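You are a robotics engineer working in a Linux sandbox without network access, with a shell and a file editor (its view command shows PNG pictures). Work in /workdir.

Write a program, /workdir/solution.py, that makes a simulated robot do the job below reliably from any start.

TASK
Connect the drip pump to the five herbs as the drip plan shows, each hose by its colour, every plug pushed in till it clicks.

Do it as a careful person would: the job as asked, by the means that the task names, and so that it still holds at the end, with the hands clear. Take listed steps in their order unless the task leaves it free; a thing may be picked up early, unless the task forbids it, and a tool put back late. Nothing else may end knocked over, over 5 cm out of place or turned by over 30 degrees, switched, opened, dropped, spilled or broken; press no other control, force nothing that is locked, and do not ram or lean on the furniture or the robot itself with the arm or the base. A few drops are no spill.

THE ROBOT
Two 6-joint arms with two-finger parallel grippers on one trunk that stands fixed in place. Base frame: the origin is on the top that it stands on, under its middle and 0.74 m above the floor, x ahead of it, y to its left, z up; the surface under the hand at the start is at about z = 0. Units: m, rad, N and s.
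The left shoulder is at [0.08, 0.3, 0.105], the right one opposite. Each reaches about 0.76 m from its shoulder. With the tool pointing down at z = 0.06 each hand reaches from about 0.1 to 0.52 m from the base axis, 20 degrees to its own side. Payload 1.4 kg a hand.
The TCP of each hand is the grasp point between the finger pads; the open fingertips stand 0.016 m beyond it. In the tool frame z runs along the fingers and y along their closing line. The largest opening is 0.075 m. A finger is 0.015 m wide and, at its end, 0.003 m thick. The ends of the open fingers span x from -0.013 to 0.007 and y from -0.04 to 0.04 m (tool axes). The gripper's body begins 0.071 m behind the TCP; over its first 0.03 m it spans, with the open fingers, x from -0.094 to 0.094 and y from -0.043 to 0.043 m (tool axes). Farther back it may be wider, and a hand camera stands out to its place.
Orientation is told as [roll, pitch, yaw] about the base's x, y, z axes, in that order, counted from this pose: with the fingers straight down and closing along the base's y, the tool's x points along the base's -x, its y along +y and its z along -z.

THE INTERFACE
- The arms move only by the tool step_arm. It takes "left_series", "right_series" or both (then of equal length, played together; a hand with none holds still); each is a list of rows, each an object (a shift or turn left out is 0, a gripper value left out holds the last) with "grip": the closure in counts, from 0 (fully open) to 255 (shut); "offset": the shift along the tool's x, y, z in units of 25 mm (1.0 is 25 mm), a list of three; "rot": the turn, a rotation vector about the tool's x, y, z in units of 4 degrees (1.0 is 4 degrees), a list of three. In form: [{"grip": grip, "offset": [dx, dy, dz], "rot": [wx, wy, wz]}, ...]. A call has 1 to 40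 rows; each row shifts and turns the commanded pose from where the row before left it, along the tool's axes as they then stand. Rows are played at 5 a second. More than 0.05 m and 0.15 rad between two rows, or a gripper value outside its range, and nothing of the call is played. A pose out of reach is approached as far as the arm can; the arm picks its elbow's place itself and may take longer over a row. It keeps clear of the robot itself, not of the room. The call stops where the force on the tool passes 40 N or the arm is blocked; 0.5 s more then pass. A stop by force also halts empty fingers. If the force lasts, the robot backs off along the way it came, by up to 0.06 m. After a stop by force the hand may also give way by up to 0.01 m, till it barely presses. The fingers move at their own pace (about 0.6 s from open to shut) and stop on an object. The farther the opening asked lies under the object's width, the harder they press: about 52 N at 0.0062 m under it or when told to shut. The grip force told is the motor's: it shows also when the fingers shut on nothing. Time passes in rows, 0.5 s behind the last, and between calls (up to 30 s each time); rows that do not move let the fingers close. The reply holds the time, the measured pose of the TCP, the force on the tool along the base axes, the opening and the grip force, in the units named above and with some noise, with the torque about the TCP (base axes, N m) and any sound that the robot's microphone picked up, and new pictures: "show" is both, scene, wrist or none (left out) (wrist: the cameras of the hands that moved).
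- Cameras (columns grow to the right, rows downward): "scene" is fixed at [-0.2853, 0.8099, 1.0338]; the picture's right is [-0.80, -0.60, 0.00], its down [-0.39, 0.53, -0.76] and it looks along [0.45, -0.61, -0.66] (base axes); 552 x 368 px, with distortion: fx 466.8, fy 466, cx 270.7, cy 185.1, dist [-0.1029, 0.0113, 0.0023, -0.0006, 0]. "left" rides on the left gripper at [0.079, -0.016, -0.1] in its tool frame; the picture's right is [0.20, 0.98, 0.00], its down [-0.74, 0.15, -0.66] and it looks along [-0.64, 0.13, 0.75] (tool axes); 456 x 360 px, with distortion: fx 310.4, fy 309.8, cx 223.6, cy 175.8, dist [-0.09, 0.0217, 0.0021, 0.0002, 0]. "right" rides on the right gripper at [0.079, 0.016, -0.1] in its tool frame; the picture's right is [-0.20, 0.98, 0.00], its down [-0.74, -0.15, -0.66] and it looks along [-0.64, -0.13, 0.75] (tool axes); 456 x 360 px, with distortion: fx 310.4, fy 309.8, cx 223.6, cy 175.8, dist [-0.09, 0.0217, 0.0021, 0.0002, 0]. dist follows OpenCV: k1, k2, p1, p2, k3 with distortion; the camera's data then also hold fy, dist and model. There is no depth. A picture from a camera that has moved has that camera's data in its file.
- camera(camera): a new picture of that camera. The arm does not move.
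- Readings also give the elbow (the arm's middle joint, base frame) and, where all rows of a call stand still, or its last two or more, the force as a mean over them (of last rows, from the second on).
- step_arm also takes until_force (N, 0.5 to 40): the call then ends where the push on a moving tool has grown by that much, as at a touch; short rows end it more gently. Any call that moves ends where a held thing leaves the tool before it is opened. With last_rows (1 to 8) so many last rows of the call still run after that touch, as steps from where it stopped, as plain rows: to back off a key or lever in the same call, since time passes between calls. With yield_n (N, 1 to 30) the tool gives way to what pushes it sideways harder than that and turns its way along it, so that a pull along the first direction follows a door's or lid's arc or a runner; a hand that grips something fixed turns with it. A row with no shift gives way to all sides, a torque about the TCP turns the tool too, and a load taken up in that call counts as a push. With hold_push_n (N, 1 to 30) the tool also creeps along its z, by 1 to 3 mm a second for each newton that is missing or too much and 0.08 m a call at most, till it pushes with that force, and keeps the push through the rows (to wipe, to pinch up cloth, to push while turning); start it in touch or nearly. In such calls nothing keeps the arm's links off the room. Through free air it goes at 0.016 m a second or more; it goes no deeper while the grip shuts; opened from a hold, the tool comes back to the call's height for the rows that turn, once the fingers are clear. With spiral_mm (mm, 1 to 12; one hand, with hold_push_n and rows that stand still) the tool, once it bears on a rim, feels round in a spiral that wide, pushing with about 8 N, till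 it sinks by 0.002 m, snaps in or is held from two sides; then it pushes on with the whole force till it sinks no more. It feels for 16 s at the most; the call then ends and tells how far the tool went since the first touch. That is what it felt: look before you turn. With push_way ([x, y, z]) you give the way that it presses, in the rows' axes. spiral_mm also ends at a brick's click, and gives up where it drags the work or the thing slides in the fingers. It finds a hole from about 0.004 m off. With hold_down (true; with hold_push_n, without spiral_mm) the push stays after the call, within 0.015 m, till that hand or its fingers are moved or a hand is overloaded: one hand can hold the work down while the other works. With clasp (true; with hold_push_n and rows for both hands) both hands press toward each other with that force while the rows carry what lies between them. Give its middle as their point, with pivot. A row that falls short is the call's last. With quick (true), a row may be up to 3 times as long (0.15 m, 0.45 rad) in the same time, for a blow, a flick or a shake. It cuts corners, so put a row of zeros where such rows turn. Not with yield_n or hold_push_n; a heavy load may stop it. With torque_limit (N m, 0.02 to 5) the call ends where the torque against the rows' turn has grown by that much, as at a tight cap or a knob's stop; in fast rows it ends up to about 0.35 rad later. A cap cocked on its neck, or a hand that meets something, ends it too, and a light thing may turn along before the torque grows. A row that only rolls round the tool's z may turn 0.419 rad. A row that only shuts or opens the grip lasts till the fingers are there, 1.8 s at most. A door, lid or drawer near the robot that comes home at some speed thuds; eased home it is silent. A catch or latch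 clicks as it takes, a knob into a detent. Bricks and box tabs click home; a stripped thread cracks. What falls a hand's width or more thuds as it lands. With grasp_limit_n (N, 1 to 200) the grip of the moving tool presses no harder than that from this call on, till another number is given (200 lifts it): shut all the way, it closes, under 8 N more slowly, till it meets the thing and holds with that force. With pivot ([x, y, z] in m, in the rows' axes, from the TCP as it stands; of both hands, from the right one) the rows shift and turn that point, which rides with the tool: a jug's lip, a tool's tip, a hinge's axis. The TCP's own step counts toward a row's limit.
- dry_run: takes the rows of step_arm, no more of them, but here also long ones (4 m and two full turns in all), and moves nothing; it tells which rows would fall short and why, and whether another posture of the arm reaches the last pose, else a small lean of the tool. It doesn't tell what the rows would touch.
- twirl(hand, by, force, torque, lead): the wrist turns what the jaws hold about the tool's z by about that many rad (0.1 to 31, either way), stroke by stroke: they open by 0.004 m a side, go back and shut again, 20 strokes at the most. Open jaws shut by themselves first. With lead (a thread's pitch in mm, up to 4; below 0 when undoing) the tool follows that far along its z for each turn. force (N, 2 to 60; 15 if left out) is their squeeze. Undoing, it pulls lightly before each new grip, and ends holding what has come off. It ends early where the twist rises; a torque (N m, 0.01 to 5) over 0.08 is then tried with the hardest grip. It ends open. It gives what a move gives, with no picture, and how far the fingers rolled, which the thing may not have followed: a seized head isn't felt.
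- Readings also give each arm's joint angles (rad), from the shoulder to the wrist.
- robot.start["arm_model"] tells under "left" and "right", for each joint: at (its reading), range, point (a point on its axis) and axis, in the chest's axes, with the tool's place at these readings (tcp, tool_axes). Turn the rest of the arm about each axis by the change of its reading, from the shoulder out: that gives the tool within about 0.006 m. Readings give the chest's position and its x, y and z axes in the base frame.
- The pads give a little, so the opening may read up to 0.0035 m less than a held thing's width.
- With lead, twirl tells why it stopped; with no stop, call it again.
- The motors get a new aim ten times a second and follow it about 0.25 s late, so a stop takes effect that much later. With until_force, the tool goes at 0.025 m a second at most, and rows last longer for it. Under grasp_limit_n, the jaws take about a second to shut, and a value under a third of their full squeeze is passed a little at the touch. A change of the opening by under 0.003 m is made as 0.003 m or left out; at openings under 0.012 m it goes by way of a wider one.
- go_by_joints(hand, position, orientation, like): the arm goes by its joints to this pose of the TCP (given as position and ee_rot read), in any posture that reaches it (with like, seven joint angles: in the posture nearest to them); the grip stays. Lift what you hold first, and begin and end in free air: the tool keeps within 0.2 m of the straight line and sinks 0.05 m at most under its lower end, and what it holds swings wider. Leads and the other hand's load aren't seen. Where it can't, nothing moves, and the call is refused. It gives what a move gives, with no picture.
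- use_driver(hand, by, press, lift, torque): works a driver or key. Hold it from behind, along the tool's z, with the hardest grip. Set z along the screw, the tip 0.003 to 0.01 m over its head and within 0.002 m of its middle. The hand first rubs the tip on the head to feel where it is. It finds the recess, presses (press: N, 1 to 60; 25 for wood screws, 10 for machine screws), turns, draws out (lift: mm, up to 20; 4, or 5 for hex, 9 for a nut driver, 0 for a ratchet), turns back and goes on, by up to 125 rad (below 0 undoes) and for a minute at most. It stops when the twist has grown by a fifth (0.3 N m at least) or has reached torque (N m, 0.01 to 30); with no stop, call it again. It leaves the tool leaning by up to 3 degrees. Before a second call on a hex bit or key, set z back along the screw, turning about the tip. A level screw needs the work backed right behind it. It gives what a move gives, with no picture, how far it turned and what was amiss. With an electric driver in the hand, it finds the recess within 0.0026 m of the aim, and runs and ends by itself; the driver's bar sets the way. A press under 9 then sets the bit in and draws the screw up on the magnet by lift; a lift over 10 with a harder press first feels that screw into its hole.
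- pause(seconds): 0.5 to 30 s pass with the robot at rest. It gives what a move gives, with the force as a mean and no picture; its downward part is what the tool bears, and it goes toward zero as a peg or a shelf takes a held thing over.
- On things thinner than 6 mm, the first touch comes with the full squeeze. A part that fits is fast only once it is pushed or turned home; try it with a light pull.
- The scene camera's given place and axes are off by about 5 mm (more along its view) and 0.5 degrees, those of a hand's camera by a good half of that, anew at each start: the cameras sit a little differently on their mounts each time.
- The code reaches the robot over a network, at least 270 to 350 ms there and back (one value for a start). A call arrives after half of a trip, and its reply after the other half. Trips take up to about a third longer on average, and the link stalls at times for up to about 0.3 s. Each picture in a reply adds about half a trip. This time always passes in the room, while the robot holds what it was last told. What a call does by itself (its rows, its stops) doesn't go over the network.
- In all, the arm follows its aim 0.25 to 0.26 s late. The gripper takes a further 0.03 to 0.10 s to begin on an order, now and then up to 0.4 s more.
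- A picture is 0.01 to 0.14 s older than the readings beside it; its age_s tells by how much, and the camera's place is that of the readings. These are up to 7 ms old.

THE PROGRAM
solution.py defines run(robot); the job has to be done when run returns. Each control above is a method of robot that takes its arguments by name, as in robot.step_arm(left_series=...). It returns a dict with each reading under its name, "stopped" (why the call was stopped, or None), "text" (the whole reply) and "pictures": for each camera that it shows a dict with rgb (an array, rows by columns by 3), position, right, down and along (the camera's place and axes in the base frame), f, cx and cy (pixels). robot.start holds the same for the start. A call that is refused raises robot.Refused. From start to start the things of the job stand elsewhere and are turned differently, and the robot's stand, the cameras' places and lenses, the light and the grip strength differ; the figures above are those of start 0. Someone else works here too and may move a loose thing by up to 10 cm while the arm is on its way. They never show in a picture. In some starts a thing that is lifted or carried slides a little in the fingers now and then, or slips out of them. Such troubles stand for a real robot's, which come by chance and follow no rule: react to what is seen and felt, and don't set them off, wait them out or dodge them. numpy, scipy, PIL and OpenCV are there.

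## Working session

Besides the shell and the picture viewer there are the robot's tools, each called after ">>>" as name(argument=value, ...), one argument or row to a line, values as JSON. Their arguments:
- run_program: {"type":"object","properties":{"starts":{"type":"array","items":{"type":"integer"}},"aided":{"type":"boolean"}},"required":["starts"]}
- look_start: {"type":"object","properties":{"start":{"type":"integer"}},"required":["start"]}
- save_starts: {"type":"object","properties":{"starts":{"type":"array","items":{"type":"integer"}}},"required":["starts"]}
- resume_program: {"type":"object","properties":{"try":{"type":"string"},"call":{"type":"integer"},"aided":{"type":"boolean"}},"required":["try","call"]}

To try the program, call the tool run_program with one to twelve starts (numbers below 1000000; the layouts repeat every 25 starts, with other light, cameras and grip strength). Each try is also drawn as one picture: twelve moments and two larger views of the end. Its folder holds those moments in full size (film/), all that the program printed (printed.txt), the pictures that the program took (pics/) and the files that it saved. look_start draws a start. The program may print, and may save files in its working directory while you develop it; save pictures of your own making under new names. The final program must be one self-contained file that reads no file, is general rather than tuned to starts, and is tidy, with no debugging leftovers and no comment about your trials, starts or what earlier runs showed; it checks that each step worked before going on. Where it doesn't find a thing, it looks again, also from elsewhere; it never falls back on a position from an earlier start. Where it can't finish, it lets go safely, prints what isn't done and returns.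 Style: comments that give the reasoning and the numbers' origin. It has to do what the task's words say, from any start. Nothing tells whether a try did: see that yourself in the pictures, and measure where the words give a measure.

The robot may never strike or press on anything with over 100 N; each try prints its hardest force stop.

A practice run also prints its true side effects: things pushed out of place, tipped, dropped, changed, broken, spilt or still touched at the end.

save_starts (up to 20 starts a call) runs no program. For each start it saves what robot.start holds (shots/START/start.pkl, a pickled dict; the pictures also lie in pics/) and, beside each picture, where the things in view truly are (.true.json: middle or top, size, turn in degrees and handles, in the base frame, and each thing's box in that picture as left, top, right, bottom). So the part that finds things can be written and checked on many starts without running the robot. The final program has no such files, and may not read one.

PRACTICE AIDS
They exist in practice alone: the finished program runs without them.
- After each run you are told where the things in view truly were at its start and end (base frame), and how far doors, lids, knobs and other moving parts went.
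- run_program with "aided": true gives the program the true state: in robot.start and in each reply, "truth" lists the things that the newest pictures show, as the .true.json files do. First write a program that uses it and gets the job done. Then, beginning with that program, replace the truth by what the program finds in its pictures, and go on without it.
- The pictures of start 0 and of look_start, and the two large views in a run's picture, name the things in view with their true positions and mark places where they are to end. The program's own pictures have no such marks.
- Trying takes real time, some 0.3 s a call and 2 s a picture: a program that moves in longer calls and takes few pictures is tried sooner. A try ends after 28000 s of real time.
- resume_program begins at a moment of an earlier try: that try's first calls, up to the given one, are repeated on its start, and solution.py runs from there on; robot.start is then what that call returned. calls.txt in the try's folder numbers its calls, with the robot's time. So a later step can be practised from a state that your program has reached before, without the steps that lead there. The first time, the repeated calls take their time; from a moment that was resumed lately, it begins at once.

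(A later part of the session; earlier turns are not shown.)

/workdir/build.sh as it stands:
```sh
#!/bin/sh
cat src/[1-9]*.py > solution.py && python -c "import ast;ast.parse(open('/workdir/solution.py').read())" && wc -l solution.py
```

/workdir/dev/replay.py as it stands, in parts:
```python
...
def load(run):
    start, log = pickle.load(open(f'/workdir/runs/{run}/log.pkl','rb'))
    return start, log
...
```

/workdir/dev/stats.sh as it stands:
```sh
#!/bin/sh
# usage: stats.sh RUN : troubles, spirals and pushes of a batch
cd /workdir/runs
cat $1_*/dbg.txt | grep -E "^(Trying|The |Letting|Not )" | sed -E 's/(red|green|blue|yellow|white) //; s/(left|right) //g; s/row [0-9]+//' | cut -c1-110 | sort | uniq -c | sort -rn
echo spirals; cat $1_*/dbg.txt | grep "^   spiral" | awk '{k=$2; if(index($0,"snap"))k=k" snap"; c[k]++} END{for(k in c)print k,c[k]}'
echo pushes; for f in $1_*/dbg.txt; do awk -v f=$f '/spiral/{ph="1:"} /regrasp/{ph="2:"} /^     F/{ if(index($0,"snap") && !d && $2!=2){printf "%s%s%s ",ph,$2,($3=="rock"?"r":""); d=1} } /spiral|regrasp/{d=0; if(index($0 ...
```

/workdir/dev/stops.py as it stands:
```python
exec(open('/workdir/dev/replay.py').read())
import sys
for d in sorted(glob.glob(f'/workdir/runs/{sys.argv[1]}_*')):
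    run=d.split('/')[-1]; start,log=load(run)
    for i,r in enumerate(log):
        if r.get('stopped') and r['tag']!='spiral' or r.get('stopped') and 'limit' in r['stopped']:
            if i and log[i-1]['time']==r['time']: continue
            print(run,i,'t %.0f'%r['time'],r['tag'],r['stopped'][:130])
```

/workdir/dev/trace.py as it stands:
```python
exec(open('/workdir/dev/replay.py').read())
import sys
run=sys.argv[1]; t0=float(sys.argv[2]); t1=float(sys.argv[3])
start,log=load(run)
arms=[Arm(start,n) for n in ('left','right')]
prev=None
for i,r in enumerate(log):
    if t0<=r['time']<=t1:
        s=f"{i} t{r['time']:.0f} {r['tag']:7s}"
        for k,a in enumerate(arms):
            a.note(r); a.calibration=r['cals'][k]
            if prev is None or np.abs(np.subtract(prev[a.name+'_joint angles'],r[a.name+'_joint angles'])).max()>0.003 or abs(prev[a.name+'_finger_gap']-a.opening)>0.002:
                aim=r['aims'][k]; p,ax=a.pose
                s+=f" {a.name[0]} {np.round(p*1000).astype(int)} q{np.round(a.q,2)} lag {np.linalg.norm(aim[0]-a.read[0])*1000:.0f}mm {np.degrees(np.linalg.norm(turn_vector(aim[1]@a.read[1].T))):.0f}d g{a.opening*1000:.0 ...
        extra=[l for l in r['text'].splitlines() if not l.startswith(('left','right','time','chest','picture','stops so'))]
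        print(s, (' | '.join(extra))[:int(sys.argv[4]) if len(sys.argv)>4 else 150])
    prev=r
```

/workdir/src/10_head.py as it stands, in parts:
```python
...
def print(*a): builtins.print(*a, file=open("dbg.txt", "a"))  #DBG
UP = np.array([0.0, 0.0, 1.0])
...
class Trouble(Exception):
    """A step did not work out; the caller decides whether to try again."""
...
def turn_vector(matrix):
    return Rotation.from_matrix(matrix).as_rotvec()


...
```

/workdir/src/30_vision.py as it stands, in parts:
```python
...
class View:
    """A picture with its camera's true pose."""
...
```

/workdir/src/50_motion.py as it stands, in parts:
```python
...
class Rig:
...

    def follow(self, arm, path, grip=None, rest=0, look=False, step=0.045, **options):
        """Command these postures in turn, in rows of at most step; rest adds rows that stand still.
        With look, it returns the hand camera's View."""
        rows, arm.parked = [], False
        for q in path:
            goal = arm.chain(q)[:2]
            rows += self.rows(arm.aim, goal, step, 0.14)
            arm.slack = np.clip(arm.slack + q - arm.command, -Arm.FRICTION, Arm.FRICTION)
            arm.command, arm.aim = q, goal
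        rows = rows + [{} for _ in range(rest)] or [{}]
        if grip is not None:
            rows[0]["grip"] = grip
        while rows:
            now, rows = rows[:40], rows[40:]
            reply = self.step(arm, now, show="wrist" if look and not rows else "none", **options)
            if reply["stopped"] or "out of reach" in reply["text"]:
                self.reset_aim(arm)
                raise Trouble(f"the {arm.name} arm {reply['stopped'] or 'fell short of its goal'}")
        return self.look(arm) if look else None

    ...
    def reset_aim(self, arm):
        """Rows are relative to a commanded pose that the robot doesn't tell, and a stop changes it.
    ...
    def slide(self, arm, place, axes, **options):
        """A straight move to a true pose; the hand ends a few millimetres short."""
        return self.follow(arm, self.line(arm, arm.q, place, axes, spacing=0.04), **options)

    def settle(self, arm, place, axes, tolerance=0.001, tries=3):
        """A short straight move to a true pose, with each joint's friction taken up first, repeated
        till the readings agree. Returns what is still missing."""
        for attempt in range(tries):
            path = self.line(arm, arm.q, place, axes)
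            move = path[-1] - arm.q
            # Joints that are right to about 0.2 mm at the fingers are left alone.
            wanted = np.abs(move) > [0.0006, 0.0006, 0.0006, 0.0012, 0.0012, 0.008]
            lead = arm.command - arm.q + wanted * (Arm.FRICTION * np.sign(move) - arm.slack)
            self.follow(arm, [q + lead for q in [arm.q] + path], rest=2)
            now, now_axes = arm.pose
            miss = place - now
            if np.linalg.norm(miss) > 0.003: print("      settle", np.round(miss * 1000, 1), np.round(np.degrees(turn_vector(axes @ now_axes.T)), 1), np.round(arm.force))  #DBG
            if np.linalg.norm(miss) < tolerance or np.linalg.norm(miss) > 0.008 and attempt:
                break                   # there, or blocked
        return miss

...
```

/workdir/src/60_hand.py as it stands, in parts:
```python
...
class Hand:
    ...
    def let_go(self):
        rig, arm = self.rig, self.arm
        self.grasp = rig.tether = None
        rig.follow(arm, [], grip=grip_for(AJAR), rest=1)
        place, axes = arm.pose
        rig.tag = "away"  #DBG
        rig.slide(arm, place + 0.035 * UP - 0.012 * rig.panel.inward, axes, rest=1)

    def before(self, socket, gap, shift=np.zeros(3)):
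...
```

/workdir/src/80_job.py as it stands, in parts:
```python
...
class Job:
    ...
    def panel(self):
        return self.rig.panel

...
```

```bash
cd /workdir && cat > tmp/lag.py <<'EOF'
import pickle, glob, sys, numpy as np, collections
J=[0,1,3,4,5,6]
res=collections.defaultdict(list)
for d in sorted(glob.glob('runs/%s_*'%sys.argv[1])):
    try: start, log = pickle.load(open(d+'/log.pkl','rb'))
    except Exception as e: continue
    prev=None
    for i,r in enumerate(log):
        for k,n in enumerate(('left','right')):
            q=np.array(r[n+'_joint angles'])[J]; c=r['commands'][k]
            if prev is not None and np.abs(c-prev['commands'][k]).max()>0.1 and not r.get('stopped'):
                res[r['tag']].append((np.abs(c-q).max(), d[-7:], i, np.round(c-q,2)))
        prev=r
for t,v in res.items():
    a=np.array([x[0] for x in v]); print(t,len(a),np.round(np.percentile(a,[50,90,99,100]),3))
    if t not in ('push',):
        for x in sorted(v,key=lambda x:-x[0])[:4]:
            if x[0]>0.09: print('    ',x[1:])
EOF
python3 tmp/lag.py 030
```

```text
 12 [0.012 0.018 0.023 0.023]
survey 312 [0.012 0.018 0.023 0.037]
plan 14 [0.02  0.031 0.09  0.099]
     ('start90', 30, array([-0.1 ,  0.01, -0.01,  0.04, -0.1 , -0.07]))
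find 896 [0.015 0.025 0.074 0.321]
     ('start89', 689, array([-0.25,  0.32, -0.25, -0.06,  0.07,  0.17]))
     ('start77', 670, array([ 0.03,  0.  , -0.01, -0.16, -0.29, -0.01]))
     ('start86', 143, array([ 0.01,  0.07, -0.14,  0.09, -0.  , -0.01]))
     ('start89', 46, array([ 0.  ,  0.07, -0.13,  0.09, -0.01, -0.01]))
hover 282 [0.014 0.034 0.209 0.625]
     ('start89', 679, array([ 0.  ,  0.4 , -0.62,  0.3 , -0.08, -0.18]))
     ('start89', 696, array([ 0.  ,  0.23, -0.28,  0.09, -0.09, -0.17]))
     ('start89', 514, array([ 0.02,  0.2 , -0.23,  0.07, -0.04, -0.14]))
     ('start89', 766, array([ 0.  , -0.04,  0.21, -0.13, -0.01, -0.02]))
hose 30 [0.014 0.024 0.035 0.037]
away 214 [0.017 0.025 0.043 0.058]
put 185 [0.031 0.055 0.118 0.401]
     ('start89', 775, array([-0.2 , -0.07,  0.3 , -0.12,  0.11,  0.4 ]))
     ('start98', 294, array([ 0.02,  0.  ,  0.01,  0.14, -0.06,  0.03]))
     ('start90', 185, array([-0.  ,  0.01,  0.01,  0.11,  0.04, -0.02]))
     ('start90', 184, array([ 0.  ,  0.01,  0.  ,  0.1 ,  0.04, -0.02]))
near 198 [0.016 0.029 0.05  0.052]
back 114 [0.016 0.026 0.065 0.072]
carry 139 [0.032 0.048 0.083 0.24 ]
     ('start96', 246, array([-0.05,  0.  ,  0.01,  0.16,  0.24, -0.15]))
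spiral 124 [0.003 0.009 0.019 0.024]
out 20 [0.016 0.019 0.02  0.02 ]
push 225 [0.028 0.062 0.074 0.077]
regrasp 27 [0.015 0.022 0.047 0.055]
down 16 [0.02  0.046 0.071 0.075]
low 11 [0.019 0.048 0.049 0.049]
shut 8 [0.038 0.051 0.052 0.052]
check 149 [0.013 0.022 0.054 0.125]
     ('start79', 418, array([ 0.  , -0.06,  0.13, -0.06,  0.01, -0.01]))
```

```bash
cd /workdir && python3 - <<'EOF'
def sub(path, old, new, n=1):
    s = open(path).read()
    assert s.count(old) == n, (path, old, s.count(old))
    open(path, "w").write(s.replace(old, new))

sub("src/50_motion.py", '''        till the readings agree. Returns what is still missing."""
        for attempt in range(tries):
''', '''        till the readings agree. Returns what is still missing."""
        if np.linalg.norm(turn_vector(arm.aim[1] @ arm.read[1].T)) > 0.17:      # a pull of some 15 N
            self.reset_aim(arm)
            raise Trouble(f"something holds the {arm.name} hand back")
        for attempt in range(tries):
''')
sub("src/50_motion.py", '''look=False, step=0.045, **options):
        """Command these postures in turn, in rows of at most step; rest adds rows that stand still.
        With look, it returns the hand camera's View."""
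''', '''look=False, step=0.03, **options):
        """Command these postures in turn, in rows of at most step; rest adds rows that stand still.
        With look, it returns the hand camera's View. A stop comes a good row late, and at the usual
        step that adds some 15 N where the hand has caught a hose."""
''')
sub("src/60_hand.py", '''        rig.slide(arm, place + 0.035 * UP - 0.012 * rig.panel.inward, axes, rest=1)
''', '''        # Partly back along the fingers, to come out from under any hose that has sprung over them.
        rig.slide(arm, place + 0.025 * UP - 0.02 * axes[:, 2] - 0.012 * rig.panel.inward, axes, rest=1)
''')
EOF
grep -n "0.04" src/50_motion.py
```

```text
107:        feet = [(a.points[0, :2], 0.06) for a in self.arms] + [(np.zeros(2), 0.045)]
125:        return self.follow(arm, self.line(arm, arm.q, place, axes, spacing=0.04), **options)
150:        count = int(max(np.abs(goal - start).max() / 0.12, np.linalg.norm(ends[1] - ends[0]) / 0.04)) + 1
175:        if np.abs(arm.command - arm.q).max() > 0.04:    # the aim drifts by about 1 mm a call
```

```bash
cd /workdir && sed -i 's/np.linalg.norm(ends\[1\] - ends\[0\]) \/ 0.04)) + 1/np.linalg.norm(ends[1] - ends[0]) \/ 0.028)) + 1/; s/spacing=0.04), \*\*options)/spacing=0.028), **options)/' src/50_motion.py && ./build.sh && python3 -c "import ast;ast.parse(open('solution.py').read())" && rm -rf old/src_031 && cp -r src old/src_031 && df -h /workdir | tail -1
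```

```text
2048 solution.py
/dev/vda        252G  4.9G   77G   6% /
```

>>> run_program(
  starts=[114,100,102,106,107,108,111,119,121,123,139,104],
  aided=true,
)

```text
start 114: the program ran to its end; ended at 1144 s after 580 calls; force stops 1, the hardest at 40 N; side effects: none; picture: runs/031_start114/film.png
truly, at the start (base frame, m): blue hose middle [0.294, -0.106, 0.006]; blue plug middle [0.365, -0.327, 0.008], turned 19.0 degrees; yellow hose middle [0.151, -0.083, 0.004]; yellow plug middle [0.138, 0.151, 0.008], turned 61.0 degrees; yellow plug middle [0.166, -0.317, 0.008], turned 148.0 degrees; red hose middle [0.384, 0.026, 0.023]; red plug middle [0.367, 0.25, 0.008], turned 20.0 degrees; red plug middle [0.468, -0.138, 0.123], turned 112.0 degrees; white hose middle [0.203, -0.004, 0.004]; white plug middle [0.252, 0.225, 0.008], turned 8.0 degrees; white plug middle [0.14, -0.23, 0.008], turned -110.0 degrees; green hose middle [0.349, -0.066, 0.006]; green plug middle [0.388, 0.165, 0.008], turned -7.0 degrees; green plug middle [0.277, -0.289, 0.008], turned 157.0 degrees
truly, at the end (base frame, m): blue hose middle [0.322, 0.229, 0.029]; blue plug middle [0.419, 0.38, 0.05], turned 46.0 degrees; blue plug middle [0.419, 0.08, 0.05], turned -169.0 degrees; yellow hose middle [0.308, -0.069, 0.028]; yellow plug middle [0.419, 0.04, 0.05], turned -2.0 degrees; yellow plug middle [0.418, -0.18, 0.05], turned 152.0 degrees; red hose middle [0.321, 0.139, 0.024]; red plug middle [0.419, 0.28, 0.05], turned 7.0 degrees; white hose middle [0.309, 0.069, 0.026]; white plug middle [0.419, 0.18, 0.05], turned -56.0 degrees; green hose middle [0.308, -0.178, 0.026]; green plug middle [0.419, -0.28, 0.05], turned 89.0 degrees
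clicked [0, 1, 2, 3, 4, 5, 6, 7, 8, 9] seated [0, 1, 2, 3, 4, 5, 6, 7, 8, 9] t 1144

start 100: the program ran to its end; ended at 1407 s after 676 calls; force stops 0; side effects: none; picture: runs/031_start100/film.png
truly, at the start (base frame, m): blue hose middle [0.397, -0.14, 0.004]; blue plug middle [0.393, 0.094, 0.008], turned 40.0 degrees; blue plug middle [0.401, -0.375, 0.008], turned 39.0 degrees; yellow hose middle [0.17, 0.051, 0.004]; yellow plug middle [0.205, 0.283, 0.008], turned 23.0 degrees; yellow plug middle [0.136, -0.181, 0.008], turned 41.0 degrees; red hose middle [0.372, -0.038, 0.004]; red plug middle [0.364, 0.196, 0.008], turned 111.0 degrees; red plug middle [0.381, -0.272, 0.008], turned 20.0 degrees; white hose middle [0.224, -0.104, 0.004]; white plug middle [0.238, 0.13, 0.008], turned 12.0 degrees; white plug middle [0.211, -0.339, 0.008], turned 6.0 degrees; green hose middle [0.32, -0.032, 0.004]; green plug middle [0.305, 0.202, 0.008], turned 11.0 degrees; green plug middle [0.333, -0.267, 0.008], turned 15.0 degrees
truly, at the end (base frame, m): blue hose middle [0.323, 0.229, 0.028]; blue plug middle [0.419, 0.38, 0.05], turned 23.0 degrees; blue plug middle [0.419, 0.08, 0.05], turned 122.0 degrees; yellow hose middle [0.308, -0.069, 0.03]; yellow plug middle [0.419, 0.04, 0.05], turned -2.0 degrees; yellow plug middle [0.419, -0.18, 0.05], turned -143.0 degrees; red hose middle [0.346, 0.102, 0.035]; red plug middle [0.419, 0.279, 0.05], turned 36.0 degrees; red plug middle [0.419, 0.0, 0.049], turned -179.0 degrees; white hose middle [0.308, 0.067, 0.027]; white plug middle [0.419, 0.18, 0.05], turned 26.0 degrees; white plug middle [0.419, -0.04, 0.05], turned -175.0 degrees; green hose middle [0.332, -0.148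, 0.025]; green plug middle [0.419, -0.08, 0.05], turned 90.0 degrees
clicked [0, 1, 2, 3, 4, 5, 6, 7, 8, 9] seated [0, 1, 2, 3, 4, 5, 6, 7, 8, 9] t 1407

start 102: the program ran to its end; ended at 1395 s after 673 calls; force stops 0; side effects: none; picture: runs/031_start102/film.png
truly, at the start (base frame, m): blue hose middle [0.381, 0.121, 0.004]; blue plug middle [0.346, 0.353, 0.008], turned 40.0 degrees; blue plug middle [0.422, -0.11, 0.008], turned 56.0 degrees; yellow hose middle [0.159, -0.002, 0.004]; yellow plug middle [0.149, -0.236, 0.008], turned 47.0 degrees; red hose middle [0.324, -0.058, 0.011]; red plug middle [0.304, -0.29, 0.01], turned -20.0 degrees; white hose middle [0.302, 0.01, 0.007]; white plug middle [0.256, 0.24, 0.008], turned 5.0 degrees; white plug middle [0.371, -0.214, 0.008], turned -158.0 degrees; green hose middle [0.299, 0.022, 0.004]; green plug middle [0.32, 0.255, 0.008], turned 17.0 degrees; green plug middle [0.314, -0.21, 0.008], turned -153.0 degrees
truly, at the end (base frame, m): blue hose middle [0.325, 0.229, 0.026]; blue plug middle [0.418, 0.38, 0.05], turned 90.0 degrees; blue plug middle [0.419, 0.08, 0.05], turned 90.0 degrees; yellow hose middle [0.307, -0.069, 0.031]; yellow plug middle [0.419, 0.04, 0.05], turned 0.0 degrees; yellow plug middle [0.418, -0.18, 0.05], turned -179.0 degrees; red hose middle [0.329, 0.142, 0.03]; red plug middle [0.419, 0.28, 0.05], turned 90.0 degrees; red plug middle [0.419, 0.0, 0.05], turned 91.0 degrees; white hose middle [0.307, 0.07, 0.027]; white plug middle [0.419, 0.18, 0.05], turned -90.0 degrees; white plug middle [0.419, -0.04, 0.05], turned -91.0 degrees; green hose middle [0.305, -0.181, 0.026]; green plug middle [0.418, -0.08, 0.05], turned -24.0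 degrees; green plug middle [0.419, -0.28, 0.05], turned -162.0 degrees
clicked [0, 1, 2, 3, 4, 5, 6, 7, 8, 9] seated [0, 1, 2, 3, 4, 5, 6, 7, 8, 9] t 1394

start 106: the program ran to its end; ended at 1357 s after 655 calls; force stops 0; side effects: none; picture: runs/031_start106/film.png
truly, at the start (base frame, m): blue hose middle [0.282, -0.056, 0.004]; blue plug middle [0.273, 0.178, 0.008], turned 44.0 degrees; blue plug middle [0.292, -0.291, 0.008], turned 41.0 degrees; yellow hose middle [0.159, 0.092, 0.004]; yellow plug middle [0.165, 0.326, 0.008], turned 30.0 degrees; yellow plug middle [0.153, -0.143, 0.008], turned 48.0 degrees; red hose middle [0.378, -0.035, 0.004]; red plug middle [0.365, 0.199, 0.008], turned 167.0 degrees; red plug middle [0.372, -0.269, 0.008], turned 60.0 degrees; white hose middle [0.233, -0.1, 0.004]; white plug middle [0.208, 0.133, 0.008], turned 21.0 degrees; white plug middle [0.257, -0.333, 0.008], turned 15.0 degrees; green hose middle [0.336, 0.073, 0.005]; green plug middle [0.28, 0.299, 0.008], turned 19.0 degrees; green plug middle [0.417, -0.147, 0.009], turned -68.0 degrees
truly, at the end (base frame, m): blue hose middle [0.322, 0.229, 0.03]; blue plug middle [0.419, 0.38, 0.05], turned 7.0 degrees; blue plug middle [0.418, 0.08, 0.05], turned 159.0 degrees; yellow hose middle [0.307, -0.069, 0.028]; yellow plug middle [0.418, 0.04, 0.05], turned -40.0 degrees; yellow plug middle [0.418, -0.18, 0.05], turned 149.0 degrees; red hose middle [0.32, 0.141, 0.025]; red plug middle [0.419, 0.28, 0.05], turned -6.0 degrees; red plug middle [0.419, 0.0, 0.05], turned -120.0 degrees; white hose middle [0.309, 0.068, 0.026]; white plug middle [0.419, 0.18, 0.05], turned 9.0 degrees; white plug middle [0.419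, -0.04, 0.05], turned 175.0 degrees; green hose middle [0.307, -0.179, 0.026]; green plug middle [0.419, -0.08, 0.05], turned 91.0 degrees; green plug middle [0.418, -0.28, 0.05], turned 89.0 degrees
clicked [0, 1, 2, 3, 4, 5, 6, 7, 8, 9] seated [0, 1, 2, 3, 4, 5, 6, 7, 8, 9] t 1357

start 107: the program ran to its end; ended at 1635 s after 746 calls; force stops 1, the hardest at 40 N; side effects: none; picture: runs/031_start107/film.png
truly, at the start (base frame, m): blue hose middle [0.362, 0.056, 0.004]; blue plug middle [0.345, 0.289, 0.008], turned 40.0 degrees; blue plug middle [0.415, -0.172, 0.008], turned 117.0 degrees; yellow hose middle [0.171, 0.084, 0.004]; yellow plug middle [0.194, 0.317, 0.008], turned 26.0 degrees; yellow plug middle [0.149, -0.15, 0.008], turned 44.0 degrees; red hose middle [0.391, -0.055, 0.007]; red plug middle [0.417, 0.178, 0.008], turned -7.0 degrees; red plug middle [0.357, -0.287, 0.008], turned 172.0 degrees; white hose middle [0.259, -0.078, 0.004]; white plug middle [0.303, -0.308, 0.008], turned 45.0 degrees; green hose middle [0.279, -0.009, 0.004]; green plug middle [0.244, 0.223, 0.008], turned 42.0 degrees; green plug middle [0.335, -0.236, 0.008], turned 101.0 degrees
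truly, at the end (base frame, m): blue hose middle [0.322, 0.23, 0.027]; blue plug middle [0.419, 0.38, 0.05], turned -89.0 degrees; blue plug middle [0.419, 0.08, 0.05], turned -91.0 degrees; yellow hose middle [0.308, -0.069, 0.029]; yellow plug middle [0.419, 0.04, 0.05], turned -8.0 degrees; yellow plug middle [0.418, -0.18, 0.05], turned 142.0 degrees; red hose middle [0.318, 0.141, 0.029]; red plug middle [0.419, 0.28, 0.05], turned 2.0 degrees; red plug middle [0.419, 0.0, 0.05], turned -168.0 degrees; white hose middle [0.308, 0.067, 0.027]; white plug middle [0.419, -0.04, 0.05], turned 79.0 degrees; green hose middle [0.4, -0.12, 0.065]; green plug middle [0.419, -0.08, 0.049], turned 71.0 degrees; green plug middle [0.419, -0.28, 0.05], turned 94.0 degrees
clicked [0, 1, 2, 3, 4, 5, 6, 7, 8, 9] seated [0, 1, 2, 3, 4, 5, 6, 7, 8, 9] t 1634

start 108: the program ran to its end; ended at 1352 s after 663 calls; force stops 1, the hardest at 40 N; side effects: none; picture: runs/031_start108/film.png
truly, at the start (base frame, m): blue hose middle [0.354, -0.098, 0.004]; blue plug middle [0.361, 0.136, 0.008], turned 34.0 degrees; blue plug middle [0.346, -0.333, 0.008], turned 37.0 degrees; yellow hose middle [0.238, 0.147, 0.004]; yellow plug middle [0.182, -0.08, 0.008], turned 122.0 degrees; red hose middle [0.405, 0.005, 0.004]; red plug middle [0.405, 0.24, 0.008], turned 109.0 degrees; red plug middle [0.406, -0.229, 0.008], turned 18.0 degrees; white hose middle [0.259, -0.13, 0.006]; white plug middle [0.342, 0.084, 0.008], turned -64.0 degrees; white plug middle [0.243, -0.361, 0.008], turned 170.0 degrees; green hose middle [0.27, -0.008, 0.005]; green plug middle [0.232, 0.223, 0.009], turned -107.0 degrees; green plug middle [0.3, -0.241, 0.008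], turned 26.0 degrees
truly, at the end (base frame, m): blue hose middle [0.324, 0.233, 0.033]; blue plug middle [0.418, 0.38, 0.05], turned -13.0 degrees; blue plug middle [0.418, 0.081, 0.05], turned -95.0 degrees; yellow hose middle [0.307, -0.067, 0.038]; yellow plug middle [0.419, 0.04, 0.05], turned -81.0 degrees; yellow plug middle [0.418, -0.18, 0.05], turned -176.0 degrees; red hose middle [0.332, 0.139, 0.031]; red plug middle [0.419, 0.28, 0.05], turned 89.0 degrees; red plug middle [0.419, 0.0, 0.05], turned 92.0 degrees; white hose middle [0.334, 0.022, 0.043]; white plug middle [0.418, 0.18, 0.05], turned -88.0 degrees; white plug middle [0.419, -0.041, 0.05], turned -89.0 degrees; green hose middle [0.307, -0.17, 0.025]; green plug middle [0.419, -0.079, 0.05], turned -7.0 degrees; green plug middle [0.419, -0.28, 0.05], turned -147.0 degrees
clicked [0, 1, 2, 3, 4, 5, 6, 7, 8, 9] seated [0, 1, 2, 3, 4, 5, 6, 7, 8, 9] t 1352

start 111: the program ran to its end; ended at 1254 s after 656 calls; force stops 2, the hardest at 58 N; side effects: none; picture: runs/031_start111/film.png
truly, at the start (base frame, m): blue hose middle [0.267, 0.004, 0.004]; blue plug middle [0.263, 0.238, 0.008], turned 40.0 degrees; blue plug middle [0.272, -0.23, 0.008], turned 39.0 degrees; yellow hose middle [0.153, -0.035, 0.004]; yellow plug middle [0.156, 0.199, 0.008], turned 31.0 degrees; yellow plug middle [0.15, -0.27, 0.008], turned 49.0 degrees; red hose middle [0.371, 0.079, 0.004]; red plug middle [0.364, 0.313, 0.008], turned 111.0 degrees; red plug middle [0.379, -0.156, 0.008], turned 19.0 degrees; white hose middle [0.205, 0.116, 0.004]; white plug middle [0.238, -0.116, 0.008], turned 17.0 degrees; green hose middle [0.298, 0.098, 0.004]; green plug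 middle [0.282, 0.332, 0.008], turned 11.0 degrees; green plug middle [0.312, -0.136, 0.008], turned 16.0 degrees
truly, at the end (base frame, m): blue hose middle [0.323, 0.28, 0.026]; blue plug middle [0.419, 0.43, 0.05], turned -39.0 degrees; blue plug middle [0.419, 0.13, 0.049], turned 172.0 degrees; yellow hose middle [0.309, -0.02, 0.028]; yellow plug middle [0.419, 0.09, 0.05], turned 90.0 degrees; yellow plug middle [0.419, -0.13, 0.05], turned 90.0 degrees; red hose middle [0.348, 0.155, 0.031]; red plug middle [0.418, 0.329, 0.05], turned 5.0 degrees; red plug middle [0.419, 0.049, 0.05], turned 120.0 degrees; white hose middle [0.309, 0.118, 0.025]; white plug middle [0.419, 0.23, 0.05], turned -5.0 degrees; white plug middle [0.419, 0.01, 0.05], turned -114.0 degrees; green hose middle [0.323, -0.097, 0.024]; green plug middle [0.419, -0.029, 0.05], turned 78.0 degrees; green plug middle [0.419, -0.229, 0.05], turned 178.0 degrees
clicked [0, 1, 2, 3, 4, 5, 6, 7, 8, 9] seated [0, 1, 2, 3, 4, 5, 6, 7, 8, 9] t 1254

start 119: the program ran to its end; ended at 1675 s after 774 calls; force stops 3, the hardest at 46 N; side effects: none; picture: runs/031_start119/film.png
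truly, at the start (base frame, m): blue hose middle [0.296, 0.247, 0.006]; blue plug middle [0.256, 0.478, 0.008], turned 22.0 degrees; blue plug middle [0.335, 0.015, 0.008], turned -171.0 degrees; yellow hose middle [0.163, 0.08, 0.004]; yellow plug middle [0.136, 0.312, 0.008], turned 39.0 degrees; yellow plug middle [0.191, -0.153, 0.008], turned 57.0 degrees; red hose middle [0.361, 0.102, 0.006]; red plug middle [0.348, 0.335, 0.008], turned 23.0 degrees; red plug middle [0.334, -0.127, 0.008], turned 163.0 degrees; white hose middle [0.292, 0.172, 0.004]; white plug middle [0.338, 0.402, 0.008], turned 41.0 degrees; white plug middle [0.228, -0.053, 0.008], turned 24.0 degrees; green hose middle [0.368, 0.014, 0.005]; green plug middle [0.403, 0.245, 0.008], turned -9.0 degrees
truly, at the end (base frame, m): blue hose middle [0.32, 0.329, 0.035]; blue plug middle [0.419, 0.48, 0.05], turned -88.0 degrees; blue plug middle [0.418, 0.18, 0.05], turned -91.0 degrees; yellow hose middle [0.308, 0.029, 0.03]; yellow plug middle [0.419, 0.14, 0.05], turned -90.0 degrees; yellow plug middle [0.419, -0.08, 0.05], turned -146.0 degrees; red hose middle [0.319, 0.237, 0.028]; red plug middle [0.419, 0.38, 0.05], turned 92.0 degrees; red plug middle [0.419, 0.1, 0.05], turned 89.0 degrees; white hose middle [0.357, 0.197, 0.04]; white plug middle [0.418, 0.28, 0.05], turned 76.0 degrees; white plug middle [0.419, 0.06, 0.051], turned 78.0 degrees; green hose middle [0.305, -0.081, 0.025]; green plug middle [0.419, 0.02, 0.05], turned 14.0 degrees; green plug middle [0.419, -0.18, 0.05], turned 173.0 degrees
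clicked [0, 1, 2, 3, 4, 5, 6, 7, 8, 9] seated [0, 1, 2, 3, 4, 5, 6, 7, 8, 9] t 1675

start 121: the program ran to its end; ended at 1507 s after 644 calls; force stops 0; side effects: none; picture: runs/031_start121/film.png
truly, at the start (base frame, m): blue hose middle [0.268, -0.098, 0.004]; blue plug middle [0.265, 0.137, 0.008], turned 43.0 degrees; blue plug middle [0.271, -0.332, 0.008], turned 40.0 degrees; yellow hose middle [0.188, -0.164, 0.004]; yellow plug middle [0.192, 0.071, 0.008], turned 31.0 degrees; red hose middle [0.332, -0.171, 0.006]; red plug middle [0.419, 0.046, 0.008], turned 159.0 degrees; red plug middle [0.275, -0.398, 0.008], turned -9.0 degrees; white hose middle [0.361, 0.012, 0.004]; white plug middle [0.333, 0.245, 0.008], turned 43.0 degrees; white plug middle [0.389, -0.221, 0.008], turned 30.0 degrees; green hose middle [0.406, -0.132, 0.004]; green plug middle [0.404, -0.367, 0.008], turned 49.0 degrees
truly, at the end (base frame, m): blue hose middle [0.321, 0.127, 0.033]; blue plug middle [0.418, 0.28, 0.05], turned -24.0 degrees; blue plug middle [0.419, -0.02, 0.05], turned 175.0 degrees; yellow hose middle [0.306, -0.171, 0.033]; yellow plug middle [0.418, -0.06, 0.05], turned -43.0 degrees; yellow plug middle [0.418, -0.28, 0.05], turned 160.0 degrees; red hose middle [0.318, 0.04, 0.031]; red plug middle [0.419, 0.18, 0.05], turned 91.0 degrees; red plug middle [0.419, -0.1, 0.05], turned 89.0 degrees; white hose middle [0.315, -0.05, 0.025]; white plug middle [0.419, 0.08, 0.05], turned -23.0 degrees; white plug middle [0.419, -0.141, 0.05], turned 93.0 degrees; green hose middle [0.312, -0.253, 0.029]; green plug middle [0.419, -0.179, 0.049], turned 38.0 degrees; green plug middle [0.418, -0.38, 0.05], turned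 175.0 degrees
clicked [0, 1, 2, 3, 4, 5, 6, 7, 8, 9] seated [0, 1, 2, 3, 4, 5, 6, 7, 8, 9] t 1507

start 123: the program ran to its end; ended at 2080 s after 962 calls; force stops 1, the hardest at 40 N; side effects: none; picture: runs/031_start123/film.png
truly, at the start (base frame, m): blue hose middle [0.4, -0.129, 0.007]; blue plug middle [0.42, 0.104, 0.009], turned -172.0 degrees; blue plug middle [0.35, -0.358, 0.008], turned -19.0 degrees; yellow hose middle [0.183, 0.119, 0.004]; yellow plug middle [0.206, 0.352, 0.008], turned 26.0 degrees; yellow plug middle [0.161, -0.114, 0.008], turned 44.0 degrees; red hose middle [0.404, -0.038, 0.005]; red plug middle [0.385, 0.193, 0.01], turned -19.0 degrees; red plug middle [0.363, -0.265, 0.008], turned 163.0 degrees; white hose middle [0.242, -0.117, 0.004]; white plug middle [0.235, 0.118, 0.008], turned 17.0 degrees; white plug middle [0.249, -0.351, 0.008], turned 11.0 degrees; green hose middle [0.345, -0.073, 0.004]; green plug middle [0.319, 0.159, 0.008], turned 24.0 degrees; green plug middle [0.397, -0.301, 0.008], turned 41.0 degrees
truly, at the end (base frame, m): blue hose middle [0.324, 0.235, 0.029]; blue plug middle [0.419, 0.38, 0.049], turned 24.0 degrees; blue plug middle [0.419, 0.08, 0.05], turned 136.0 degrees; yellow hose middle [0.307, -0.069, 0.029]; yellow plug middle [0.419, 0.04, 0.05], turned -13.0 degrees; yellow plug middle [0.418, -0.18, 0.05], turned 163.0 degrees; red hose middle [0.329, 0.153, 0.028]; red plug middle [0.418, 0.28, 0.05], turned 54.0 degrees; red plug middle [0.419, 0.0, 0.05], turned -155.0 degrees; white hose middle [0.308, 0.069, 0.025]; white plug middle [0.419, 0.18, 0.05], turned -14.0 degrees; white plug middle [0.418, -0.04, 0.049], turned -147.0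 degrees; green hose middle [0.305, -0.182, 0.025]; green plug middle [0.419, -0.08, 0.05], turned -6.0 degrees; green plug middle [0.419, -0.28, 0.05], turned 91.0 degrees
clicked [0, 1, 2, 3, 4, 5, 6, 7, 8, 9] seated [0, 1, 2, 3, 4, 5, 6, 7, 8, 9] t 2080

start 139: the program ran to its end; ended at 1067 s after 544 calls; force stops 2, the hardest at 43 N; side effects: none; picture: runs/031_start139/film.png
truly, at the start (base frame, m): blue hose middle [0.294, -0.106, 0.006]; blue plug middle [0.365, -0.327, 0.008], turned 19.0 degrees; yellow hose middle [0.151, -0.083, 0.004]; yellow plug middle [0.138, 0.151, 0.008], turned 61.0 degrees; yellow plug middle [0.166, -0.317, 0.008], turned 148.0 degrees; red hose middle [0.384, 0.026, 0.023]; red plug middle [0.367, 0.25, 0.008], turned 20.0 degrees; red plug middle [0.468, -0.138, 0.123], turned 112.0 degrees; white hose middle [0.203, -0.004, 0.004]; white plug middle [0.252, 0.225, 0.008], turned 8.0 degrees; white plug middle [0.14, -0.23, 0.008], turned -110.0 degrees; green hose middle [0.349, -0.066, 0.006]; green plug middle [0.388, 0.165, 0.008], turned -7.0 degrees; green plug middle [0.277, -0.289, 0.008], turned 157.0 degrees
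truly, at the end (base frame, m): blue hose middle [0.322, 0.229, 0.03]; blue plug middle [0.419, 0.38, 0.05], turned -2.0 degrees; yellow hose middle [0.308, -0.07, 0.029]; yellow plug middle [0.419, 0.04, 0.05], turned 40.0 degrees; yellow plug middle [0.419, -0.18, 0.05], turned -132.0 degrees; red hose middle [0.32, 0.139, 0.025]; red plug middle [0.418, 0.28, 0.05], turned -35.0 degrees; red plug middle [0.419, 0.0, 0.05], turned -167.0 degrees; white hose middle [0.309, 0.068, 0.027]; white plug middle [0.419, -0.04, 0.05], turned -127.0 degrees; green hose middle [0.306, -0.179, 0.026]; green plug middle [0.418, -0.08, 0.05], turned 91.0 degrees; green plug middle [0.418, -0.28, 0.05], turned 89.0 degrees
clicked [0, 1, 2, 3, 4, 5, 6, 7, 8, 9] seated [0, 1, 2, 3, 4, 5, 6, 7, 8, 9] t 1066

start 104: the program ran to its end; ended at 1118 s after 560 calls; force stops 2, the hardest at 40 N; side effects: none; picture: runs/031_start104/film.png
truly, at the start (base frame, m): blue hose middle [0.309, -0.167, 0.006]; blue plug middle [0.188, 0.025, 0.013], turned 25.0 degrees; blue plug middle [0.35, -0.391, 0.008], turned 124.0 degrees; yellow hose middle [0.182, 0.065, 0.004]; yellow plug middle [0.172, 0.299, 0.008], turned 65.0 degrees; yellow plug middle [0.187, -0.17, 0.008], turned 97.0 degrees; red hose middle [0.374, 0.001, 0.004]; red plug middle [0.384, 0.235, 0.008], turned 108.0 degrees; red plug middle [0.365, -0.234, 0.008], turned 17.0 degrees; white hose middle [0.208, -0.089, 0.004]; white plug middle [0.217, 0.145, 0.008], turned 24.0 degrees; white plug middle [0.198, -0.324, 0.008], turned 13.0 degrees; green hose middle [0.268, -0.091, 0.004]; green plug middle [0.277, -0.323, 0.008], turned 94.0 degrees
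truly, at the end (base frame, m): blue hose middle [0.322, 0.18, 0.028]; blue plug middle [0.418, 0.33, 0.05], turned -86.0 degrees; yellow hose middle [0.308, -0.119, 0.03]; yellow plug middle [0.419, -0.23, 0.05], turned -172.0 degrees; red hose middle [0.319, 0.091, 0.025]; red plug middle [0.418, 0.23, 0.05], turned 6.0 degrees; white hose middle [0.308, 0.019, 0.027]; green hose middle [0.304, -0.231, 0.025]; green plug middle [0.419, -0.33, 0.05], turned -169.0 degrees
clicked [0, 1, 2, 3, 4, 5, 6, 7, 8, 9] seated [0, 1, 2, 3, 4, 5, 6, 7, 8, 9] t 1118
```

```bash
cd /workdir && dev/stats.sh 031; python3 dev/stops.py 031 | cut -c1-140
```

```text
      8 Trying again: the plug sits badly in the fingers.
      7 Trying again: the hose cannot be reached.
      4 Trying again: the plug does not find its hole.
      3 Trying again: something keeps the fingers off the hose.
      2 Trying again: the fingers did not close on the plug alone.
      2 Trying again: the arm stopped in  (hand): the force on the tool passed its limit at 43 N (the readings are fro
      1 Trying again: the plug is not where it was seen.
      1 Trying again: the plug has dropped out of its socket.
      1 Trying again: the plug does not lie where it can be taken like this.
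      1 Trying again: the plug does not click.
      1 Trying again: the arm stopped in  (hand): the force on the tool passed its limit at 46 N (the readings are fro
      1 Trying again: something holds the hand back.
      1 Letting go where the hand is: the arm fell short of its goal.
spirals
sank 72
None 57
stopped 10
sank snap 26
pushes
S 1:21 2:22r 1:21r S 1:16r S 1:16r 1:21r 1:21r  031_start100/dbg.txt
2:22r 1:16r 2:22r 2:22r 1:16r 1:21r S 1:21r S 1:16r  031_start102/dbg.txt
S 1:21r S 1:21r 1:21r 2:17r 1:16r 2:17r 1:21r 1:21  031_start104/dbg.txt
1:21r S 2:22r 2:17 S 1:21r 1:21r 1:21 1:21r 1:16  031_start106/dbg.txt
2:26r 1:16r 2:22r 1:16r 1:21r 2:17r 2:17r 2:17 S 1:16r  031_start107/dbg.txt
1:21 1:21r 2:17r 1:16r 1:21r 1:21r 1:21 1:21 1:21r 1:16r  031_start108/dbg.txt
S 1:16r 2:26r 1:21 1:21r 2:17r S 2:17r 1:21 2:17  031_start111/dbg.txt
1:21r 1:21r S 1:21r S 2:17r 2:26r 1:16r 1:21r 1:21  031_start114/dbg.txt
S 1:16r S 1:21 2:17r 1:21 1:21 1:21r 1:16r 1:21r  031_start119/dbg.txt
1:21r S 2:17 1:21 S 1:21 1:21r 1:21 S S  031_start121/dbg.txt
S 1:21r 1:21r S 2:26r 1:21 S S S 1:16  031_start123/dbg.txt
S 1:21r 2:17 1:21r 1:21r 1:21r 2:22r 1:16r 2:17r 1:16  031_start139/dbg.txt
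031_start104 149 t 430 spiral stopped in row 3 (left hand): the force on the tool passed its limit at 40 N (the readings are from after the 
031_start104 375 t 981 spiral stopped in row 3 (right hand): the force on the tool passed its limit at 40 N (the readings are from after the
031_start107 207 t 586 spiral stopped in row 3 (left hand): the force on the tool passed its limit at 40 N (the readings are from after the 
031_start108 490 t 1292 spiral stopped in row 3 (right hand): the force on the tool passed its limit at 40 N (the readings are from after th
031_start111 253 t 684 spiral stopped in row 3 (left hand): the force on the tool passed its limit at 58 N (the readings are from after the 
031_start111 444 t 1174 spiral stopped in row 3 (right hand): the force on the tool passed its limit at 40 N (the readings are from after th
031_start114 246 t 671 spiral stopped in row 3 (left hand): the force on the tool passed its limit at 40 N (the readings are from after the 
031_start119 39 t 153 down stopped in row 4 (left hand): the force on the tool passed its limit at 46 N (the readings are from after the sto
031_start119 51 t 197 down stopped in row 4 (left hand): the force on the tool passed its limit at 43 N (the readings are from after the sto
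031_start119 64 t 241 down stopped in row 4 (left hand): the force on the tool passed its limit at 43 N (the readings are from after the sto
031_start123 493 t 1548 spiral stopped in row 3 (left hand): the force on the tool passed its limit at 40 N (the readings are from after the
031_start139 151 t 444 spiral stopped in row 3 (left hand): the force on the tool passed its limit at 40 N (the readings are from after the 
031_start139 261 t 702 spiral stopped in row 3 (left hand): the force on the tool passed its limit at 43 N (the readings are from after the 
```

View /workdir/runs/031_start107/film.png

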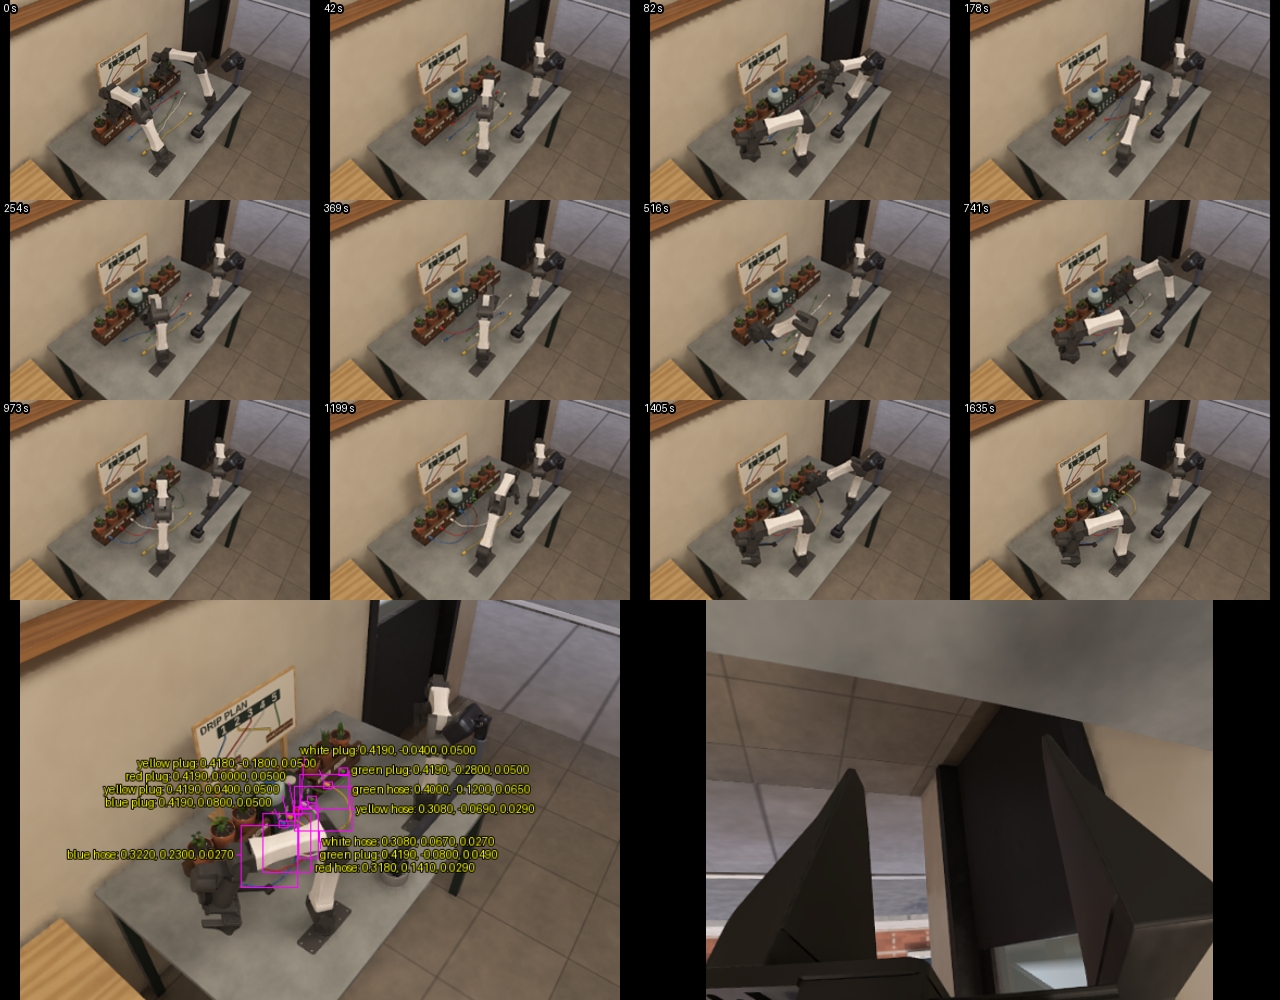

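```bash
cd /workdir && python3 dev/trace.py 031_start111 660 700 420 | cut -c1-620; grep -n "spiral stopped" runs/031_*/dbg.txt | sed -E 's/stopped in row 3 \((left|right) hand\): the force on the tool passed its limit//; s/\(the readings.*measured one//' | cut -c1-260
```

```text
247 t661 carry   l [363 120  61] q[ 0.65 -0.    2.19  0.36  2.02  0.53] lag 5mm 2d g15 F[-1  0  2] 
248 t662 carry   l [366 118  62] q[ 0.65 -0.    2.19  0.34  2.02  0.53] lag 2mm 1d g15 F[1 0 2] 
249 t664 low     l [374 117  48] q[0.64 0.04 2.22 0.26 2.02 0.53] lag 3mm 1d g15 F[-1  0  3] 
250 t664 low     
251 t667 before  l [387 123  60] q[0.61 0.04 2.18 0.28 2.   0.5 ] lag 2mm 1d g15 F[-1  0 -3] 
252 t668 before  l [386 124  61] q[0.61 0.04 2.17 0.3  2.   0.5 ] lag 2mm 1d g15 F[ 0  0 -3] 
253 t684 spiral  l [401 125  63] q[0.54 0.13 2.01 0.44 1.88 0.44] lag 17mm 7d g15 F[-4  2 -4] the left tool went since the first touch: [0.0051, 0.0011, 0.0018] | stopped in row 3 (left hand): the force on the tool passed its limit at 58 N (the readings are from after the stop); the commanded pose is now the measured one
254 t686 spiral  l [400 125  62] q[0.54 0.12 2.02 0.42 1.88 0.44] lag 1mm 0d g15 F[ 0  0 -1] 
255 t687 push    l [400 123  60] q[0.58 0.08 2.12 0.29 1.98 0.47] lag 14mm 4d g15 F[ 0 -1  1] 
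256 t688 push    l [401 124  60] q[0.58 0.08 2.13 0.28 1.99 0.47] lag 35mm 9d g15 F[-3 -2  1] 
257 t690 push    l [402 124  61] q[0.58 0.08 2.13 0.28 2.   0.48] lag 55mm 14d g15 F[-10   0  -3] 
258 t693 push    l [403 124  61] q[0.58 0.07 2.15 0.25 2.   0.48] lag 54mm 13d g15 F[-16   3  -9] 
259 t694 push    l [404 124  62] q[0.58 0.08 2.13 0.27 2.01 0.49] lag 73mm 18d g15 F[-22   4  -9] 
260 t698 push    l [405 124  62] q[0.58 0.08 2.14 0.25 2.01 0.48] lag 71mm 17d g15 F[-22   4  -9] 
261 t700 push    l [402 123  60] q[0.58 0.08 2.13 0.27 2.   0.48] lag 7mm 1d g15 F[-4  3 -4] 
runs/031_start104/dbg.txt:82:   spiral  at 40 N  tip [ 0.7 -1.   1.3] twist [-1.   8.6 -2. ] F [-2.  0.  1.]  [5.2 0.6 3.6]
runs/031_start104/dbg.txt:234:   spiral  at 40 N  tip [ 7.8 -2.4 -1.8] twist [2.  9.7 0.7] F [-4.  2. -2.]  [ 3.3 -1.   2.2]
runs/031_start107/dbg.txt:121:   spiral  at 40 N  tip [ 3.9  0.5 -1.4] twist [-0.3  8.8 -1. ] F [-1.  0. -0.]  [3.6 0.3 2.5]
runs/031_start108/dbg.txt:309:   spiral  at 40 N  tip [8.1 0.2 1.1] twist [0.4 4.  2.8] F [-1.  0. -1.]  [ 1.6 -1.   0.5]
runs/031_start111/dbg.txt:155:   spiral  at 58 N  tip [ 6.3 -0.9  0.1] twist [-0.4  6.4 -2.7] F [-0.  0. -1.]  [5.1 1.1 1.8]
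runs/031_start111/dbg.txt:314:   spiral  at 40 N  tip [14.2 -1.8  0.4] twist [0.3 3.7 0.4] F [-5. -8. -4.]  [ 1.2 -0.1  0.6]
runs/031_start114/dbg.txt:134:   spiral  at 40 N  tip [ 6.1  0.1 -0.1] twist [ 0.5  7.2 -2. ] F [-6.  3. -3.]  [5.3 0.5 2. ]
runs/031_start123/dbg.txt:253:   spiral  at 40 N  tip [10.1  0.4 -2.6] twist [ 0.8 10.4  0.1] F [ 0.  0. -0.]  [ 5.1 -0.1  2. ]
runs/031_start139/dbg.txt:68:   spiral  at 40 N  tip [ 9.3 -1.6 -1.3] twist [ 3.8  8.  -0.1] F [-4.  2. -1.]  [ 5.3 -0.7  1.4]
runs/031_start139/dbg.txt:147:   spiral  at 43 N  tip [ 8.3  0.3 -0.7] twist [-1.3  6.7 -1.6] F [-3. -0. -1.]  [5.5 0.4 2. ]
```

```bash
cd /workdir && sed -n 3,45p runs/031_start119/dbg.txt | cut -c1-150
```

```text
plan [(np.int32(265), np.int32(54), np.int32(267), np.int32(36))] [(np.int32(209), np.int32(195), np.int32(129), np.int32(27)), (np.int32(459), np.int
open 1 yellow t 120
  found yellow [136. 322.   8.] yaw 97 pitch 0.0 q 0.00 match 0.85 0.49 0.39 moved 6
   tight route [-0.005, -0.005, -0.005, -0.005]
  tug left yellow [145. 240.   3.] yaw -87 pitch 0.0 q 0.00 seat [ 0.1  0.  17.1] tilt 15.0 skew 0.0 roll -12
   tight route [-0.004, -0.004, -0.004, -0.004]
   miss 0.011 [ 0.3 -0.4 -0.2]
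   miss 0.005 [-0.  -1.  -2.5]
Trying again: the left arm stopped in row 4 (left hand): the force on the tool passed its limit at 46 N (the readings are from after the stop); the co
  found yellow [132. 317.   8.] yaw 98 pitch 0.0 q 0.00 match 0.82 0.38 0.37 moved 6
   not admitted find
   not admitted find
   not admitted find
   tight route [-0.007]
   tight route [-0.004, -0.004, -0.004, -0.004]
  tug left yellow [146. 239.   3.] yaw -87 pitch 0.0 q 0.00 seat [ 0.1  0.  17.1] tilt 15.0 skew 0.0 roll -12
   tight route [-0.005, -0.005, -0.005, -0.005]
   miss 0.011 [-1.1 -0.1 -0.4]
   miss 0.005 [ 0.3 -0.5 -2.1]
Trying again: the left arm stopped in row 4 (left hand): the force on the tool passed its limit at 43 N (the readings are from after the stop); the co
  found yellow [133. 318.   8.] yaw 97 pitch 0.0 q 0.00 match 0.84 0.42 0.41 moved 1
   tight route [-0.001, -0.001, -0.001, -0.001]
  tug left yellow [145. 233.   3.] yaw -91 pitch 0.0 q 0.00 seat [ 0.1  0.  17.1] tilt 15.0 skew 0.0 roll -12
   tight route [-0.001, -0.001, -0.001, -0.001]
      settle [-0.6 -0.4  3.5] [-0.1 -0.   0.2] [-1. -1.  2.]
   miss 0.011 [ 0.5  0.9 -1.2]
   miss 0.005 [ 0.5 -0.1 -2.5]
Trying again: the left arm stopped in row 4 (left hand): the force on the tool passed its limit at 43 N (the readings are from after the stop); the co
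socket 9 green t 242
  found green [ 337. -217.    8.] yaw -100 pitch 0.0 q 0.00 match 0.90 0.58 0.42 moved 3
  take right seat [-1.3  0.  13.4] tilt 22.0 skew -0.0 roll 0 rev hand over green [ 270. -405.    8.] yaw -120 pitch 0.0 q 0.00 t 258
   seen ['green [ 334. -215.    8.] yaw -100 pitch 0.0 q 0.00']
   miss 0.011 [-0.7 -1.5 -0. ]
   miss 0.005 [0.2 0.5 1.4]
   miss 0.0 [-0.2  0.7 -0.2]
   expect  seat [-1.4  0.  13.7] tilt 22.1 skew 0.0 roll 0 rev gap 0.0153
  found green [ 269. -413.    8.] yaw -109 pitch 0.0 q 0.00 match 0.91 0.69 0.64 moved 8
  take right seat [-1.3  0.  16. ] tilt 41.0 skew 0.0 roll 0 onward None t 294
   seen ['green [ 267. -410.    8.] yaw -109 pitch 0.0 q 0.00']
   fit  green [ 267. -410.    8.] yaw -110 pitch 0.8 q 0.46 ERR [-3. -4. -0.] pitch 0.8
   near green [ 274. -413.    8.] yaw -110 pitch -0.6 q 0.56
   near green [ 274. -415.    8.] yaw -110 pitch -1.1 q 0.58
   miss 0.011 [-0.5  0.7 -0.2]
```

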